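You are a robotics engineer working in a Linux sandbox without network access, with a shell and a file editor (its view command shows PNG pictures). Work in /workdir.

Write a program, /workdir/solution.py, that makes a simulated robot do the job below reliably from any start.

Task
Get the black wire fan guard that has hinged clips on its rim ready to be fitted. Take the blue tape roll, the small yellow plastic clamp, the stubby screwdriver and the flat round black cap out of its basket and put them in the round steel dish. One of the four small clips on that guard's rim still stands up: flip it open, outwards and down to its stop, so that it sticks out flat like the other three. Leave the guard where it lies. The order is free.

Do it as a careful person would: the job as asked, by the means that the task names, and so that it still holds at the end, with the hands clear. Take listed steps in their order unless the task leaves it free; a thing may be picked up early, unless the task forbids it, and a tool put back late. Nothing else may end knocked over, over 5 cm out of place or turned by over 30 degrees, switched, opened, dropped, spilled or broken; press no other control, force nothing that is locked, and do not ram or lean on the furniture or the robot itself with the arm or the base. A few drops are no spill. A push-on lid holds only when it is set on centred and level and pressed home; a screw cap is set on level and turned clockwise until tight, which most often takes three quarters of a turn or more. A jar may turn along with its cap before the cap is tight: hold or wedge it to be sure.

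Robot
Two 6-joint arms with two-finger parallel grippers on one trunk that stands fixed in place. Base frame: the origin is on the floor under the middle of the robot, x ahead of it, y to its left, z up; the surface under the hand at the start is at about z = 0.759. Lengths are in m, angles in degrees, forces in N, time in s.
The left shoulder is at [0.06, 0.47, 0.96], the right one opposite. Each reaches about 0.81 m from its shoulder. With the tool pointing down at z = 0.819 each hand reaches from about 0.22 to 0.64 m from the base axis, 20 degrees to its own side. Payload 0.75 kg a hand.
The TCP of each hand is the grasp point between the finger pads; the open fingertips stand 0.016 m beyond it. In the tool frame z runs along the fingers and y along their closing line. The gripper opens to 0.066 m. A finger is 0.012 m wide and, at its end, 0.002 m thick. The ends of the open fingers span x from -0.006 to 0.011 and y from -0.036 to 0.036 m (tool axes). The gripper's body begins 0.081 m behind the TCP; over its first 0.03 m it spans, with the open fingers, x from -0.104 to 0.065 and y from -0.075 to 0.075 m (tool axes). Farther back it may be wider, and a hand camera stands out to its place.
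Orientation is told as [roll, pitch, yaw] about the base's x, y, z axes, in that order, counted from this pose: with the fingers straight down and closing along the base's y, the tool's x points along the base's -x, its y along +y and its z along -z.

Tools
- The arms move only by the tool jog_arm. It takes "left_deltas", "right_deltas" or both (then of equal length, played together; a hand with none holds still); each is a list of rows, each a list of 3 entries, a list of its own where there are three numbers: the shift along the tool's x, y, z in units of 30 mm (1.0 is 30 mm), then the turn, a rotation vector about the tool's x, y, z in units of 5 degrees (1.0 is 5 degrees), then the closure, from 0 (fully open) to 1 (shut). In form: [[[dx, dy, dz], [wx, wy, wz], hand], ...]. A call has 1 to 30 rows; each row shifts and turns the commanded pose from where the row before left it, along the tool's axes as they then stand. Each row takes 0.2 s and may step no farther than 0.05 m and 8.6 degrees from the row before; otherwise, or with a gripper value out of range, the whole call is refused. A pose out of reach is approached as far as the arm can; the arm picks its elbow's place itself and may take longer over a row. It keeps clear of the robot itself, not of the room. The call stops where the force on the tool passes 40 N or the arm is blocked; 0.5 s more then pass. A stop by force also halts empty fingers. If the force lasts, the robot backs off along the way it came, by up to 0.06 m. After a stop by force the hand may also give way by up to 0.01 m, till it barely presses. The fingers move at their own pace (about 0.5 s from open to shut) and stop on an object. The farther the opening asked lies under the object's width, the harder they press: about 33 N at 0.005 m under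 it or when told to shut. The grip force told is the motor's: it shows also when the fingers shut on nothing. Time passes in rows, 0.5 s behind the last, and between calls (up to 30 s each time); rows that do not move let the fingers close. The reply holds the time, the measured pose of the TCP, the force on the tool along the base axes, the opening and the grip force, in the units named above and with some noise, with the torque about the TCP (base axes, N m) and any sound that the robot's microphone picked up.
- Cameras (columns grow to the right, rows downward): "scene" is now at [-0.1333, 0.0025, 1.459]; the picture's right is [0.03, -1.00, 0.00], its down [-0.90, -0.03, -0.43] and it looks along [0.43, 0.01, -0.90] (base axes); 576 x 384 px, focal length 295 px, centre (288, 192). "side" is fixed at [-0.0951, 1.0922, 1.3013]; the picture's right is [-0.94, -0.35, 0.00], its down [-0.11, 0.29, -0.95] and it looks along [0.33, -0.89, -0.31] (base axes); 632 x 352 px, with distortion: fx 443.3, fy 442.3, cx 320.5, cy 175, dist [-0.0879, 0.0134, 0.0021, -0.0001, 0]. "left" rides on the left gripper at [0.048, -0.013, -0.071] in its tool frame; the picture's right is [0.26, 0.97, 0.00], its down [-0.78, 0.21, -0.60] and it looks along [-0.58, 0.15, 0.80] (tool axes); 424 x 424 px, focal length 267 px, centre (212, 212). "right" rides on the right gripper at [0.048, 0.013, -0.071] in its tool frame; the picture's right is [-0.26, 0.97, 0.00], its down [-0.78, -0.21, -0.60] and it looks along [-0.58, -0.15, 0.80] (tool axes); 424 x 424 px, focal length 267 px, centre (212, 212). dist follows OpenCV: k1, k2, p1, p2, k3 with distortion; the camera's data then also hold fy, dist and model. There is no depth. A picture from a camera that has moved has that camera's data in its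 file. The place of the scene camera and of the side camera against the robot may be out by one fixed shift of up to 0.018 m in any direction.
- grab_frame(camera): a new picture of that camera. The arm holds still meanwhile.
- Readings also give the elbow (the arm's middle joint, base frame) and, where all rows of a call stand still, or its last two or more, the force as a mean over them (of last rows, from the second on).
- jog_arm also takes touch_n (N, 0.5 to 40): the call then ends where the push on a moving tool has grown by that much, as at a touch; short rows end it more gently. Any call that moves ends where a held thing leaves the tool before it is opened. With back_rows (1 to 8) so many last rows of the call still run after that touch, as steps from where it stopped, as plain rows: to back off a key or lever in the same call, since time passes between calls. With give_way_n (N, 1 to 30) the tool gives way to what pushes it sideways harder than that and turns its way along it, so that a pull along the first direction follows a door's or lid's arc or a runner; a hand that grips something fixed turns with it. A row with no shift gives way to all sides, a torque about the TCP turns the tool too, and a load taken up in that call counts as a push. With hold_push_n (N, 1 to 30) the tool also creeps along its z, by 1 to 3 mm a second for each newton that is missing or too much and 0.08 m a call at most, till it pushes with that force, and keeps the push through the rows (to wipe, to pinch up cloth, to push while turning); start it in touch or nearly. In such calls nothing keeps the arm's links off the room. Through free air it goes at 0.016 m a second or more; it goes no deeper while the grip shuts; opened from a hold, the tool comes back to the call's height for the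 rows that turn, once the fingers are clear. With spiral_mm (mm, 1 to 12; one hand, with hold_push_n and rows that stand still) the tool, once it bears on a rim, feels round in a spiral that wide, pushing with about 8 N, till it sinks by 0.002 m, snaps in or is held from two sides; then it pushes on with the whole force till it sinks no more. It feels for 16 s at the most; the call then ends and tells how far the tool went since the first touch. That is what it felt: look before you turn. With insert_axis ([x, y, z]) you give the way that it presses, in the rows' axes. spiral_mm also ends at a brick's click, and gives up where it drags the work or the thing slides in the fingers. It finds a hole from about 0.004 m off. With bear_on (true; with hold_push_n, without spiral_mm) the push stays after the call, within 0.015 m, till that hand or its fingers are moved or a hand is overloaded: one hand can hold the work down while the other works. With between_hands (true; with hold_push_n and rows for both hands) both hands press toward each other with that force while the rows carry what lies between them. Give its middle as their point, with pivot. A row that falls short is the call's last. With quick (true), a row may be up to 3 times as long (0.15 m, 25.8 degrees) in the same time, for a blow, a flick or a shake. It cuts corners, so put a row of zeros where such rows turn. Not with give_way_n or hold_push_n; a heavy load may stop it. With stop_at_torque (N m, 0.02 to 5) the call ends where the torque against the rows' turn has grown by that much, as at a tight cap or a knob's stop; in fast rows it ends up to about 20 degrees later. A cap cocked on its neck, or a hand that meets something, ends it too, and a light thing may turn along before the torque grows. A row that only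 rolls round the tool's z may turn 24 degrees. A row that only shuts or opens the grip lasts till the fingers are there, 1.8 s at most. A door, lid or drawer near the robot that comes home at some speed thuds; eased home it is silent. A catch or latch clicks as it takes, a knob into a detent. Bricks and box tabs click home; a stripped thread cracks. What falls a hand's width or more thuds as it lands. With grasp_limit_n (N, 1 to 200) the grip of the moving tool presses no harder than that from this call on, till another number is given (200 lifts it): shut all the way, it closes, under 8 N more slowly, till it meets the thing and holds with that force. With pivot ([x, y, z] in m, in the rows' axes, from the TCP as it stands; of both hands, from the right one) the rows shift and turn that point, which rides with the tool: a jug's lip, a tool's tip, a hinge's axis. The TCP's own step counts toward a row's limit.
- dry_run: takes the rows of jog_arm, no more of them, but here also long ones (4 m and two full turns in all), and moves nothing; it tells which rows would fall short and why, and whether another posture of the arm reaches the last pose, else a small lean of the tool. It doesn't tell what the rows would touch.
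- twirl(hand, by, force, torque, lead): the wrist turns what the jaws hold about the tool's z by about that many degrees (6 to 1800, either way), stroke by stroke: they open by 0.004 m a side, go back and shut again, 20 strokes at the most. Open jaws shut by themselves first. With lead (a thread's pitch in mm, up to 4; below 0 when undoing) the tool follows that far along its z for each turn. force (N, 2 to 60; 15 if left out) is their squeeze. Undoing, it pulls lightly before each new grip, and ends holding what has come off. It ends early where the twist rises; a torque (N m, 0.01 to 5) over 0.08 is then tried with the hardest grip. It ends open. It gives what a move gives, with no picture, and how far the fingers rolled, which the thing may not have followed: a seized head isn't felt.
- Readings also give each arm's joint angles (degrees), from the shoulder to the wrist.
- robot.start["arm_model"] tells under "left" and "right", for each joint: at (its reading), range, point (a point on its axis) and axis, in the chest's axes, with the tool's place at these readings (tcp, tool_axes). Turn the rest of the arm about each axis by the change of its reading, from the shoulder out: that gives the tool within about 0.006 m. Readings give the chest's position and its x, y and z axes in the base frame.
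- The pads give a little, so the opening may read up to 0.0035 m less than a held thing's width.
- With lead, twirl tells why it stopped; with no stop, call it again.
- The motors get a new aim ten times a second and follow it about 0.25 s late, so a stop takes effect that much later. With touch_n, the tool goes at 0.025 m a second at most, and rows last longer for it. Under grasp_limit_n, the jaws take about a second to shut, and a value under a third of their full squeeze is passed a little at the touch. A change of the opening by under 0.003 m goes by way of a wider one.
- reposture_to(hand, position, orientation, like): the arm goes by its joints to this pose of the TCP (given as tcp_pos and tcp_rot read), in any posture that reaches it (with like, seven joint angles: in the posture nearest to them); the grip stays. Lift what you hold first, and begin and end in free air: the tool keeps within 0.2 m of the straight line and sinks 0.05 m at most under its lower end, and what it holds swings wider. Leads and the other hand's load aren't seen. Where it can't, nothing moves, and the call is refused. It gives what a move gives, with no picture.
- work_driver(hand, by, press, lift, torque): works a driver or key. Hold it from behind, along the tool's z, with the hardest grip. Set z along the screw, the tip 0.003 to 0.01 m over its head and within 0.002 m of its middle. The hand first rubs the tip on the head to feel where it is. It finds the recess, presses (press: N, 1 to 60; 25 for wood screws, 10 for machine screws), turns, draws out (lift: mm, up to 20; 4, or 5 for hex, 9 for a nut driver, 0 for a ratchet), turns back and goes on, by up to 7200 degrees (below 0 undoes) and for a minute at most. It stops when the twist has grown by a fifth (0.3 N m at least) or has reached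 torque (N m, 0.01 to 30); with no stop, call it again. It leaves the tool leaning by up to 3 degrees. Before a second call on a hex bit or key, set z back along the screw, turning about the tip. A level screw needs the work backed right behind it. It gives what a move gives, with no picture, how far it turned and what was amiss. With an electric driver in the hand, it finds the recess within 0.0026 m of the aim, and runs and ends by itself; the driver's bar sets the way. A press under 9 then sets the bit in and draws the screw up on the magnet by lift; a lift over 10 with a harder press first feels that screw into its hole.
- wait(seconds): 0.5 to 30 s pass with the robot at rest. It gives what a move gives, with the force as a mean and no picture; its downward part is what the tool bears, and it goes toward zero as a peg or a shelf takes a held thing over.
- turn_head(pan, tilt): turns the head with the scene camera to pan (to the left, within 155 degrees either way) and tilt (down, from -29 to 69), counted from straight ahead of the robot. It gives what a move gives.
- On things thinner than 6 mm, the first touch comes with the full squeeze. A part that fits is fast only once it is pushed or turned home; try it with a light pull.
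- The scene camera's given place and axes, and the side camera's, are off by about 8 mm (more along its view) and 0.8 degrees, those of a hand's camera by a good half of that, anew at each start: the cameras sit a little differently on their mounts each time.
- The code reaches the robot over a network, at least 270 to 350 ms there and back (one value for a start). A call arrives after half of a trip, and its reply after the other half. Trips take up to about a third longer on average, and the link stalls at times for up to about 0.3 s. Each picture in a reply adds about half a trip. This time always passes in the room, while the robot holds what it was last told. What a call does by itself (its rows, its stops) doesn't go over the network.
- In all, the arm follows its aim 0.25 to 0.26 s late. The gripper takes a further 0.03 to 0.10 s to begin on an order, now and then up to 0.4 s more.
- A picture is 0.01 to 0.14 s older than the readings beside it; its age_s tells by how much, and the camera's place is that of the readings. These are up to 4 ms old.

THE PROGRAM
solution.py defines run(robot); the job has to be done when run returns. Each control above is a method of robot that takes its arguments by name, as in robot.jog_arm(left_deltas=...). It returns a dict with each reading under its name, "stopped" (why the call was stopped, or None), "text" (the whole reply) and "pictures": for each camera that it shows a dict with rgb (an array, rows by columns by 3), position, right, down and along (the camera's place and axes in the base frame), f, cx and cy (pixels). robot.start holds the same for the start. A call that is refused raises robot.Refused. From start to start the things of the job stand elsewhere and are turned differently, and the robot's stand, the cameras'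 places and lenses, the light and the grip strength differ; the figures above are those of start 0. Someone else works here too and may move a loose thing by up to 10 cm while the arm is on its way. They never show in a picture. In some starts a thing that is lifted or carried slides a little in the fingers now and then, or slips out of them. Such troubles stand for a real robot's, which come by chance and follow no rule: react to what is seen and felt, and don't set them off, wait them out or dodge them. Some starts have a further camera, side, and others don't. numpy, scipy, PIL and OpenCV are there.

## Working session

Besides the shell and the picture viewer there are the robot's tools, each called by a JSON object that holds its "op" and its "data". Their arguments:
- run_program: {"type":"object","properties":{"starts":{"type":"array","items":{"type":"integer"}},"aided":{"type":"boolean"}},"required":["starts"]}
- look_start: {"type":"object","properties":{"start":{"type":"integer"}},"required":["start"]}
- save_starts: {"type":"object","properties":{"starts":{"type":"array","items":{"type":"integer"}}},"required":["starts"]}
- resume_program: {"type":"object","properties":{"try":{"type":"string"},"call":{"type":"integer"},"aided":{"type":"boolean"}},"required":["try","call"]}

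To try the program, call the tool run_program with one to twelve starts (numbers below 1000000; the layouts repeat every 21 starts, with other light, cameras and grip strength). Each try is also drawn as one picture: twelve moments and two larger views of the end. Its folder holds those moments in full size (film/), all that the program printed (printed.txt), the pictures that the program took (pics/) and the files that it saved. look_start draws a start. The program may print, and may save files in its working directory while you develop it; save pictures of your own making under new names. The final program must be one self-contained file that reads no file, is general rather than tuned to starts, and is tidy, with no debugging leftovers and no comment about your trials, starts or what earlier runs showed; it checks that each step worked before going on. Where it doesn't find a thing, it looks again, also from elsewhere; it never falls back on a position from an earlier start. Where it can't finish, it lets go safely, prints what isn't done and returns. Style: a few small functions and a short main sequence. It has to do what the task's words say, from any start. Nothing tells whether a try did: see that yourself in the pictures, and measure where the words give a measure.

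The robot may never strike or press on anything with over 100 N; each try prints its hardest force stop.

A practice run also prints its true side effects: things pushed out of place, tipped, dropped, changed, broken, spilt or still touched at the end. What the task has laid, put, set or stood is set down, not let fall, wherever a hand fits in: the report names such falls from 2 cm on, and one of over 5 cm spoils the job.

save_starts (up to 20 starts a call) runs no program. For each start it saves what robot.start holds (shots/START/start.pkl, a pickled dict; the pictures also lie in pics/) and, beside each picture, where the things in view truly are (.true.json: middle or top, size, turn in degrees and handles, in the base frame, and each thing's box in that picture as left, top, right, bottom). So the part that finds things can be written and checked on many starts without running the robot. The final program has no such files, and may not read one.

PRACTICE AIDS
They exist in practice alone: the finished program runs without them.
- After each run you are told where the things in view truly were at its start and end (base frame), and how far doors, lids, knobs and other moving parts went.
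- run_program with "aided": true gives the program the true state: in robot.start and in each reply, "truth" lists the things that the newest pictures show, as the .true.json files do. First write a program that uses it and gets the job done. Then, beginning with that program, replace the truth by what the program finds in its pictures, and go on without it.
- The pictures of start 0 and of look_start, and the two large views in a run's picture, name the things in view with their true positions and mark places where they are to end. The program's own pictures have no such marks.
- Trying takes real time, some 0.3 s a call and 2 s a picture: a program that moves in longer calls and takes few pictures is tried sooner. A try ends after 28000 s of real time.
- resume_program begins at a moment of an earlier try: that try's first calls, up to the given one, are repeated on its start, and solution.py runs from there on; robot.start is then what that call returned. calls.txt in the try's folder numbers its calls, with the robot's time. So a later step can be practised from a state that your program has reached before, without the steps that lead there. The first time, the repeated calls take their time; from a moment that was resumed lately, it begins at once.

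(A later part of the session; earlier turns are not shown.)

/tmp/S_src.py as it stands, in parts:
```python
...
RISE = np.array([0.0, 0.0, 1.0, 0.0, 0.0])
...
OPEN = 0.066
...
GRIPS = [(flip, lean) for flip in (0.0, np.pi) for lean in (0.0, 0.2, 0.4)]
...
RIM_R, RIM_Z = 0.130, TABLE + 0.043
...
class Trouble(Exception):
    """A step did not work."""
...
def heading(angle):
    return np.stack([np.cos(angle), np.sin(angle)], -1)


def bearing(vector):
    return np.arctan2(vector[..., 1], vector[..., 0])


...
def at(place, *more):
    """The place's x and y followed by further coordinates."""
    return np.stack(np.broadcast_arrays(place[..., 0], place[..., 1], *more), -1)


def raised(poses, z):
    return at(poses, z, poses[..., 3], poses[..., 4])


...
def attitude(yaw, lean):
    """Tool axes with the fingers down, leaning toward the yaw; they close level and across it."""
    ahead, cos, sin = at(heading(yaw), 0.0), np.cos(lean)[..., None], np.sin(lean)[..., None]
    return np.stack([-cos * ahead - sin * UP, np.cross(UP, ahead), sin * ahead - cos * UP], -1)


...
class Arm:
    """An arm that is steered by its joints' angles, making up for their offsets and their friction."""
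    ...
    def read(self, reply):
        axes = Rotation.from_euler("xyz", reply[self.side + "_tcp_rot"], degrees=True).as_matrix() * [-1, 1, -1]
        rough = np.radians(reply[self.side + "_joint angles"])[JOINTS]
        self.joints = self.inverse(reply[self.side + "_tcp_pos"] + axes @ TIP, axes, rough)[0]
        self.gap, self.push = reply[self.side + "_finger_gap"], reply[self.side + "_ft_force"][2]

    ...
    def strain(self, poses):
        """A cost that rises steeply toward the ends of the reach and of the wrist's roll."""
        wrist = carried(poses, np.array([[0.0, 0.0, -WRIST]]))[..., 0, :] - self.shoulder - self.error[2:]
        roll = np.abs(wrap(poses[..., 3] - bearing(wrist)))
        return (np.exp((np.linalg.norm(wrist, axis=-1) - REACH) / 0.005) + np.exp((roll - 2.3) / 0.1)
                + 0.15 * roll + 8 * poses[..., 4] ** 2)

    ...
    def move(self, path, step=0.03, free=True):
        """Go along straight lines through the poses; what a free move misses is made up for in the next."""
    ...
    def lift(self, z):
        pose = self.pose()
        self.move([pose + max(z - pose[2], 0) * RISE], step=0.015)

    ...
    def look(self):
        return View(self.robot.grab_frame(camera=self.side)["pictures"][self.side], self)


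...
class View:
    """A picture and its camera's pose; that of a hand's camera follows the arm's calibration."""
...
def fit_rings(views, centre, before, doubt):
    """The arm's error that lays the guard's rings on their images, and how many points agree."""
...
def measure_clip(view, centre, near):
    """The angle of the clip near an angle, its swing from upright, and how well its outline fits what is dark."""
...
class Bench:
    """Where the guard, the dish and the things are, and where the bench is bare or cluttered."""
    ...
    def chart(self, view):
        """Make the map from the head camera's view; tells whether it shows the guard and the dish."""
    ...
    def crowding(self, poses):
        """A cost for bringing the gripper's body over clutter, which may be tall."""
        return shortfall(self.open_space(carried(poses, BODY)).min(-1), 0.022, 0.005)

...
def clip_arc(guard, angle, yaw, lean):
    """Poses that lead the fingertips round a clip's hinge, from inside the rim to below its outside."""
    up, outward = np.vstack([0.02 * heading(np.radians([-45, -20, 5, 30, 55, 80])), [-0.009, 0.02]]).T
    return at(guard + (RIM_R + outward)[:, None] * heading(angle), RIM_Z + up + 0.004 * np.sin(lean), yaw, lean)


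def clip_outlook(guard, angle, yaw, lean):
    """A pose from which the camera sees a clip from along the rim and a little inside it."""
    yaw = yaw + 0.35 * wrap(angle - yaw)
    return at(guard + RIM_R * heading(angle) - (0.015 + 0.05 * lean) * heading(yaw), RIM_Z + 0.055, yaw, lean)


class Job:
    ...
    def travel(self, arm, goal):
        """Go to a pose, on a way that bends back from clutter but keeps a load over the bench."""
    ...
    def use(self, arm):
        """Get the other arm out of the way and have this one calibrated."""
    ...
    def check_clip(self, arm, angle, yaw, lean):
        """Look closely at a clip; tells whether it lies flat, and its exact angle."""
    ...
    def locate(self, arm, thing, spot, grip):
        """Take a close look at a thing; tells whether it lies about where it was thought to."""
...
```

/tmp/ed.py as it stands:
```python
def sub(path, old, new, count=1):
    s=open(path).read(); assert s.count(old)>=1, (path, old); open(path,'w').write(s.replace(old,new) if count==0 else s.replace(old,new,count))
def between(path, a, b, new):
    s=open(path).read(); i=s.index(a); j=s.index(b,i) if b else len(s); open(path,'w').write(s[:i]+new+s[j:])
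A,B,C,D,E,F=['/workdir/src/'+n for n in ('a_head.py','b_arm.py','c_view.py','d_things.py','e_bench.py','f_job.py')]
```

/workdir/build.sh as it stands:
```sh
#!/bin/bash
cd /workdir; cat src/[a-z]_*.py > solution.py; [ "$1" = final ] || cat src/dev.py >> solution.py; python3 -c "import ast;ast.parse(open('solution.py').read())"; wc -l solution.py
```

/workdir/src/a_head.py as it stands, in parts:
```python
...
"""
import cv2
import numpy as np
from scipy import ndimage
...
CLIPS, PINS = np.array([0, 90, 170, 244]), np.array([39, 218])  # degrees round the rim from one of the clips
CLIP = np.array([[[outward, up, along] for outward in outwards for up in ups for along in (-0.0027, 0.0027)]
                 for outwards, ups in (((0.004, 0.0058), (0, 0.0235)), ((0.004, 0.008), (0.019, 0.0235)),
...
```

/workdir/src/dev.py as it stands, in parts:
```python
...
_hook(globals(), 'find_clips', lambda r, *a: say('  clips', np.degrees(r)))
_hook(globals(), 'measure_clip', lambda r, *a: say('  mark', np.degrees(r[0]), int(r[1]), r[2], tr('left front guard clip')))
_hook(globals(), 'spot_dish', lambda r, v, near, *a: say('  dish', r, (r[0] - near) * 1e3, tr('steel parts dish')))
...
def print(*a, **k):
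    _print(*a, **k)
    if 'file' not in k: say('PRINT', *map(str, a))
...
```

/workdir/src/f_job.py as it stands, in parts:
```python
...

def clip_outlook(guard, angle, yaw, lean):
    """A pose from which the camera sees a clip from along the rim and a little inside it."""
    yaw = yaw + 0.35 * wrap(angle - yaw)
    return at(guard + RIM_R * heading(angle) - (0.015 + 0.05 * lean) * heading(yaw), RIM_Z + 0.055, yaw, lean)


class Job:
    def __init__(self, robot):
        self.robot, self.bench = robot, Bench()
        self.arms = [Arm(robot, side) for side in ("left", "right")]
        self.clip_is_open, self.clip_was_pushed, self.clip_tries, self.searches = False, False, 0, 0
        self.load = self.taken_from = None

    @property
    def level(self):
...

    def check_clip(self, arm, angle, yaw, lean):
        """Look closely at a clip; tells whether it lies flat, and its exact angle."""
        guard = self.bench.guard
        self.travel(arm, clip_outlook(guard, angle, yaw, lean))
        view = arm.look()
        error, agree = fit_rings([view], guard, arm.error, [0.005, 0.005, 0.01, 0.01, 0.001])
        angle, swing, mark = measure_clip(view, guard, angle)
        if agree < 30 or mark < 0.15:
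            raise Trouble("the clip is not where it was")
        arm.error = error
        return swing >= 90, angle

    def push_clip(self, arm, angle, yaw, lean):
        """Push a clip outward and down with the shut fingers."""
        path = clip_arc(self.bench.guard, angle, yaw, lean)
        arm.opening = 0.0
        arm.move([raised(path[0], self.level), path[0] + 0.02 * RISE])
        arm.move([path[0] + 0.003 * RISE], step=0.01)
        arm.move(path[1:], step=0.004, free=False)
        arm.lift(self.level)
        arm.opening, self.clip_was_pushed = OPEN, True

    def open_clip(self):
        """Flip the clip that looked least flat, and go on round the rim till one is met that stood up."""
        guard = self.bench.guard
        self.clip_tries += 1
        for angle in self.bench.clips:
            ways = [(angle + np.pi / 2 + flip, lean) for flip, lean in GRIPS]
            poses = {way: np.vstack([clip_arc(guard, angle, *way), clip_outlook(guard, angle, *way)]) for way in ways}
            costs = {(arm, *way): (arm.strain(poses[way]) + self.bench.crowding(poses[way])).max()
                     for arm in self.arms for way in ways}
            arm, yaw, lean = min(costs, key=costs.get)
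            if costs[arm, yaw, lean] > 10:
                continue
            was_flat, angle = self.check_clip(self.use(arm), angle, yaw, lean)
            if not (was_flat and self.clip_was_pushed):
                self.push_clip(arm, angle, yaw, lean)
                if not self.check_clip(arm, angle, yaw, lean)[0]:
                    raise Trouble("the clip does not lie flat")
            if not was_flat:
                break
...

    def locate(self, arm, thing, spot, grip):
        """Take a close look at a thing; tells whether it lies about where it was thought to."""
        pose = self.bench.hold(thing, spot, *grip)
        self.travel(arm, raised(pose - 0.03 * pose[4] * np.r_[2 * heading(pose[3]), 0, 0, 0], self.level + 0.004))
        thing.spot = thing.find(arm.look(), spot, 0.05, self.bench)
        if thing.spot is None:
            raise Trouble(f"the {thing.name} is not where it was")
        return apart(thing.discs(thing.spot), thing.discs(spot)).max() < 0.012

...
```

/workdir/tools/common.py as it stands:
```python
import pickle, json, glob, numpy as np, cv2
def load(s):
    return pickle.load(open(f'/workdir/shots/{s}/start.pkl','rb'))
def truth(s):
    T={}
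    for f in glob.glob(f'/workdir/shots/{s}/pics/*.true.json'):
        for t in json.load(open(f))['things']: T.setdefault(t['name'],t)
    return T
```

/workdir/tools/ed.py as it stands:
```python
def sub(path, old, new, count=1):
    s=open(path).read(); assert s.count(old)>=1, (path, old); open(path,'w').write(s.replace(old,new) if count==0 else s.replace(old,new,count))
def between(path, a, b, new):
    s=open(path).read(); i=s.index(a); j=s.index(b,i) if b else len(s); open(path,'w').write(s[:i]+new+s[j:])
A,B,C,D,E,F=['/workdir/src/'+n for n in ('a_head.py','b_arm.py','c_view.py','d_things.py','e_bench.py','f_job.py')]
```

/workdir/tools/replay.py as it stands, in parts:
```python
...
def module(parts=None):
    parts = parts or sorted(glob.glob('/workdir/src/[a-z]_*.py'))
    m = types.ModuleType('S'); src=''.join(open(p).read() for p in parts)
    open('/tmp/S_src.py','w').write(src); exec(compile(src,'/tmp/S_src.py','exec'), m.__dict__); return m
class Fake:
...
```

```bash
cd /workdir; export OMP_NUM_THREADS=1; python3 - <<'E'
exec(open('/workdir/tools/ed.py').read())
between(A,"CLIP = np.array([[[outward","\nDISH_R,",'''CLIP = np.array([[[outward, up, along] for outward in (0.0042, back) for up in (foot, 0.023) for along in (-0.0022, 0.0022)]
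                 for back, foot in ((0.0055, 0.0), (0.0075, 0.0195))])  # a standing clip's blade and knob, from its hinge
''')
between(F,"def clip_outlook(","class Job:",'''def clip_outlook(arm, guard, angle, yaw, lean):
    """A pose from which the camera sees a clip from along the rim and a little inside it."""
    sight = 0.085 * heading(yaw) + 0.028 * heading(angle)
    yaw = bearing(sight) + bearing(arm.lens)
    return at(guard + RIM_R * heading(angle) - sight - (attitude(yaw, lean) @ arm.lens)[:2], RIM_Z + 0.055, yaw, lean)


''')
between(F,"    def check_clip(self","    def locate(self",'''    def check_clip(self, arm, angle, yaw, lean):
        """Look closely at a clip; tells its exact angle and whether it lies flat."""
        guard = self.bench.guard
        self.travel(arm, clip_outlook(arm, guard, angle, yaw, lean))
        view = arm.look()
        error, agree = fit_rings([view], guard, arm.error, [0.005, 0.005, 0.01, 0.01, 0.001])
        angle, swing, fit = measure_clip(view, guard, angle)
        if agree < 40 or fit < 0.4:
            raise Trouble("the clip is not where it was")
        arm.error = error
        return angle, swing > np.radians(87)

    def flip_clip(self, arm, angle, yaw, lean):
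        """Push a clip outward and down with the shut fingers till it lies flat; tells whether that was needed."""
        for pushes in range(3):
            angle, is_flat = self.check_clip(arm, angle, yaw, lean)
            if is_flat:
                return pushes > 0
            path = clip_arc(self.bench.guard, angle, yaw, lean)
            arm.opening = 0.0
            arm.move([raised(path[0], self.level), path[0] + 0.02 * RISE])
            arm.move([path[0] + 0.003 * RISE], step=0.01)
            arm.move(path[1:], step=0.004, free=False)
            arm.lift(self.level)
            arm.opening, self.clip_was_pushed = OPEN, True
        raise Trouble("the clip does not lie flat")

    def open_clip(self):
        """Go through the clips, from the one that looked least flat, till one is flipped."""
        bench = self.bench
        self.clip_tries += 1
        for angle in bench.clips:
            costs = {}
            for arm, (flip, lean) in product(self.arms, GRIPS):
                way = angle, angle + np.pi / 2 + flip, lean
                poses = np.vstack([clip_arc(bench.guard, *way), clip_outlook(arm, bench.guard, *way)])
                costs[arm, way] = (arm.strain(poses) + bench.crowding(poses)).max()
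            arm, way = min(costs, key=costs.get)
            if costs[arm, way] < 10 and self.flip_clip(self.use(arm), *way):
                break
        self.clip_is_open = self.clip_was_pushed

''')
sub(A,"import cv2\n","from itertools import product\n\nimport cv2\n")
sub('/workdir/src/dev.py',"np.degrees(r[0]), int(r[1]), r[2]","np.degrees(r[0]), np.degrees(r[1]), r[2]")
E
cat > tools/clipsim.py <<'E'
import sys,time; sys.path.insert(0,'/workdir/tools')
from replay import *
from common import *
S=module(); np.set_printoptions(precision=3,suppress=True,linewidth=200)
for s in map(int,sys.argv[1:]):
    st=load(s); T=truth(s); v=S.View(st['pictures']['scene']); B=S.Bench(); ok=B.chart(v)
    if not ok: print(s,'no chart'); continue
    g0=np.array(T['rear fan guard']['centre'][:2])
    arms=[S.Arm(Fake(st),k) for k in ('left','right')]
    for a in arms: a.error[2:4]=B.guard-g0
    angle=B.clips[0]; costs={}
    for arm,(flip,lean) in S.product(arms,S.GRIPS):
        way=angle,angle+np.pi/2+flip,lean
        poses=np.vstack([S.clip_arc(B.guard,*way),S.clip_outlook(arm,B.guard,*way)])
        costs[arm.side,round(flip),lean]=(arm.strain(poses)+B.crowding(poses)).max()
    print(s,g0,np.degrees(B.clips).round(),[(k,round(costs[k],2)) for k in sorted(costs,key=costs.get)[:3]])
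E
python3 tools/clipsim.py $(seq 0 39)
```

```text
0 [0.36 0.23] [256. 346. 140.  66.] [(('left', 0, 0.0), np.float64(0.11)), (('left', 0, 0.2), np.float64(0.44)), (('left', 0, 0.4), np.float64(1.41))]
1 [0.41 0.18] [256. 140. 346.  66.] [(('left', 0, 0.0), np.float64(0.11)), (('left', 0, 0.2), np.float64(0.43)), (('left', 0, 0.4), np.float64(1.4))]
2 [0.41 0.18] [258. 348. 142.  68.] [(('left', 0, 0.0), np.float64(0.11)), (('left', 0, 0.2), np.float64(0.44)), (('left', 0, 0.4), np.float64(1.41))]
3 [0.41 0.18] [255. 139. 345.  65.] [(('left', 0, 0.0), np.float64(0.1)), (('left', 0, 0.2), np.float64(0.43)), (('left', 0, 0.4), np.float64(1.4))]
4 [0.36 0.23] [256. 140. 346.  66.] [(('left', 0, 0.0), np.float64(0.11)), (('left', 0, 0.2), np.float64(0.44)), (('left', 0, 0.4), np.float64(1.41))]
5 [0.36 0.18] [256. 346. 140.  66.] [(('left', 0, 0.0), np.float64(0.12)), (('left', 0, 0.2), np.float64(0.45)), (('left', 0, 0.4), np.float64(1.42))]
6 [ 0.36 -0.07] [256. 346. 140.  66.] [(('right', 0, 0.0), np.float64(0.18)), (('right', 0, 0.2), np.float64(0.51)), (('right', 0, 0.4), np.float64(1.48))]
7 [0.36 0.18] [256. 140.  66. 346.] [(('left', 0, 0.0), np.float64(0.12)), (('left', 0, 0.2), np.float64(0.45)), (('left', 0, 0.4), np.float64(1.42))]
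8 [0.36 0.13] [256. 140.  66. 346.] [(('left', 0, 0.0), np.float64(0.15)), (('right', 0, 0.0), np.float64(0.28)), (('left', 0, 0.2), np.float64(0.45))]
9 [0.41 0.18] [256. 140. 346.  66.] [(('left', 0, 0.0), np.float64(0.11)), (('left', 0, 0.2), np.float64(0.43)), (('left', 0, 0.4), np.float64(1.4))]
10 [0.41 0.18] [256. 346. 140.  66.] [(('left', 0, 0.0), np.float64(0.11)), (('left', 0, 0.2), np.float64(0.43)), (('left', 0, 0.4), np.float64(1.4))]
11 [0.41 0.18] [256. 140. 346.  66.] [(('left', 0, 0.0), np.float64(0.11)), (('left', 0, 0.2), np.float64(0.43)), (('left', 0, 0.4), np.float64(1.4))]
12 [0.41 0.23] [256. 140. 346.  66.] [(('left', 0, 0.0), np.float64(0.1)), (('left', 0, 0.2), np.float64(0.42)), (('left', 0, 0.4), np.float64(1.39))]
13 [0.36 0.23] [255. 345. 139.  65.] [(('left', 0, 0.0), np.float64(0.11)), (('left', 0, 0.2), np.float64(0.44)), (('left', 0, 0.4), np.float64(1.41))]
14 [0.41 0.18] [256. 140. 346.  66.] [(('left', 0, 0.0), np.float64(0.11)), (('left', 0, 0.2), np.float64(0.43)), (('left', 0, 0.4), np.float64(1.4))]
15 [0.41 0.18] [256. 140. 346.  66.] [(('left', 0, 0.0), np.float64(0.11)), (('left', 0, 0.2), np.float64(0.43)), (('left', 0, 0.4), np.float64(1.4))]
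16 [0.41 0.18] [257. 347. 141.  67.] [(('left', 0, 0.0), np.float64(0.11)), (('left', 0, 0.2), np.float64(0.44)), (('left', 0, 0.4), np.float64(1.4))]
17 [0.36 0.23] [254. 344. 138.  64.] [(('left', 0, 0.0), np.float64(0.1)), (('left', 0, 0.2), np.float64(0.43)), (('left', 0, 0.4), np.float64(1.41))]
18 [0.41 0.13] [256. 140. 346.  66.] [(('left', 0, 0.2), np.float64(0.45)), (('left', 0, 0.4), np.float64(1.41)), (('right', 0, 0.2), np.float64(1.77))]
19 [0.41 0.18] [257. 141. 347.  67.] [(('left', 0, 0.0), np.float64(0.11)), (('left', 0, 0.2), np.float64(0.44)), (('left', 0, 0.4), np.float64(1.4))]
20 [0.41 0.23] [256. 140.  66. 346.] [(('left', 0, 0.0), np.float64(0.1)), (('left', 0, 0.2), np.float64(0.42)), (('left', 0, 0.4), np.float64(1.39))]
21 [0.36 0.23] [256. 140. 346.  66.] [(('left', 0, 0.0), np.float64(0.11)), (('left', 0, 0.2), np.float64(0.44)), (('left', 0, 0.4), np.float64(1.41))]
22 [0.41 0.18] [254. 138. 344.  64.] [(('left', 0, 0.0), np.float64(0.1)), (('left', 0, 0.2), np.float64(0.43)), (('left', 0, 0.4), np.float64(1.4))]
23 [0.41 0.18] [256. 140. 346.  66.] [(('left', 0, 0.0), np.float64(0.11)), (('left', 0, 0.2), np.float64(0.43)), (('left', 0, 0.4), np.float64(1.4))]
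24 [0.41 0.18] [257. 141. 347.  67.] [(('left', 0, 0.0), np.float64(0.11)), (('left', 0, 0.2), np.float64(0.44)), (('left', 0, 0.4), np.float64(1.4))]
25 [0.36 0.23] [256. 140. 346.  66.] [(('left', 0, 0.0), np.float64(0.12)), (('left', 0, 0.2), np.float64(0.44)), (('left', 0, 0.4), np.float64(1.41))]
26 [0.36 0.18] [256. 346.  66. 140.] [(('left', 0, 0.0), np.float64(0.12)), (('left', 0, 0.2), np.float64(0.45)), (('left', 0, 0.4), np.float64(1.42))]
27 [ 0.36 -0.07] [255. 345. 139.  65.] [(('right', 0, 0.0), np.float64(0.18)), (('right', 0, 0.2), np.float64(0.51)), (('right', 0, 0.4), np.float64(1.48))]
28 [0.36 0.18] [256. 140. 346.  66.] [(('left', 0, 0.0), np.float64(0.12)), (('left', 0, 0.2), np.float64(0.45)), (('left', 0, 0.4), np.float64(1.42))]
29 [0.36 0.13] [256. 140. 346.  66.] [(('left', 0, 0.0), np.float64(0.15)), (('right', 0, 0.0), np.float64(0.28)), (('left', 0, 0.2), np.float64(0.45))]
30 [0.41 0.18] [255. 345. 139.  65.] [(('left', 0, 0.0), np.float64(0.1)), (('left', 0, 0.2), np.float64(0.43)), (('left', 0, 0.4), np.float64(1.4))]
31 [0.41 0.18] [256. 140.  66. 346.] [(('left', 0, 0.0), np.float64(0.11)), (('left', 0, 0.2), np.float64(0.43)), (('left', 0, 0.4), np.float64(1.4))]
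32 [0.41 0.18] [255. 139. 345.  65.] [(('left', 0, 0.0), np.float64(0.1)), (('left', 0, 0.2), np.float64(0.43)), (('left', 0, 0.4), np.float64(1.4))]
33 [0.41 0.23] [257. 347. 141.  67.] [(('left', 0, 0.0), np.float64(0.1)), (('left', 0, 0.2), np.float64(0.43)), (('left', 0, 0.4), np.float64(1.4))]
34 [0.36 0.23] [256.  66. 346. 140.] [(('left', 0, 0.0), np.float64(0.11)), (('left', 0, 0.2), np.float64(0.44)), (('left', 0, 0.4), np.float64(1.41))]
35 [0.41 0.18] [257. 141. 347.  67.] [(('left', 0, 0.0), np.float64(0.11)), (('left', 0, 0.2), np.float64(0.44)), (('left', 0, 0.4), np.float64(1.4))]
36 [0.41 0.18] [255. 139. 345.  65.] [(('left', 0, 0.0), np.float64(0.1)), (('left', 0, 0.2), np.float64(0.43)), (('left', 0, 0.4), np.float64(1.4))]
37 [0.41 0.18] [257. 141. 347.  67.] [(('left', 0, 0.0), np.float64(0.11)), (('left', 0, 0.2), np.float64(0.44)), (('left', 0, 0.4), np.float64(1.4))]
38 [0.36 0.23] [256. 346. 140.  66.] [(('left', 0, 0.0), np.float64(0.11)), (('left', 0, 0.2), np.float64(0.44)), (('left', 0, 0.4), np.float64(1.41))]
39 [0.41 0.13] [256. 346. 140.  66.] [(('left', 0, 0.2), np.float64(0.45)), (('left', 0, 0.4), np.float64(1.41)), (('right', 0, 0.2), np.float64(1.8))]
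```

```bash
cd /workdir; ./build.sh
```

```text
1091 solution.py
```

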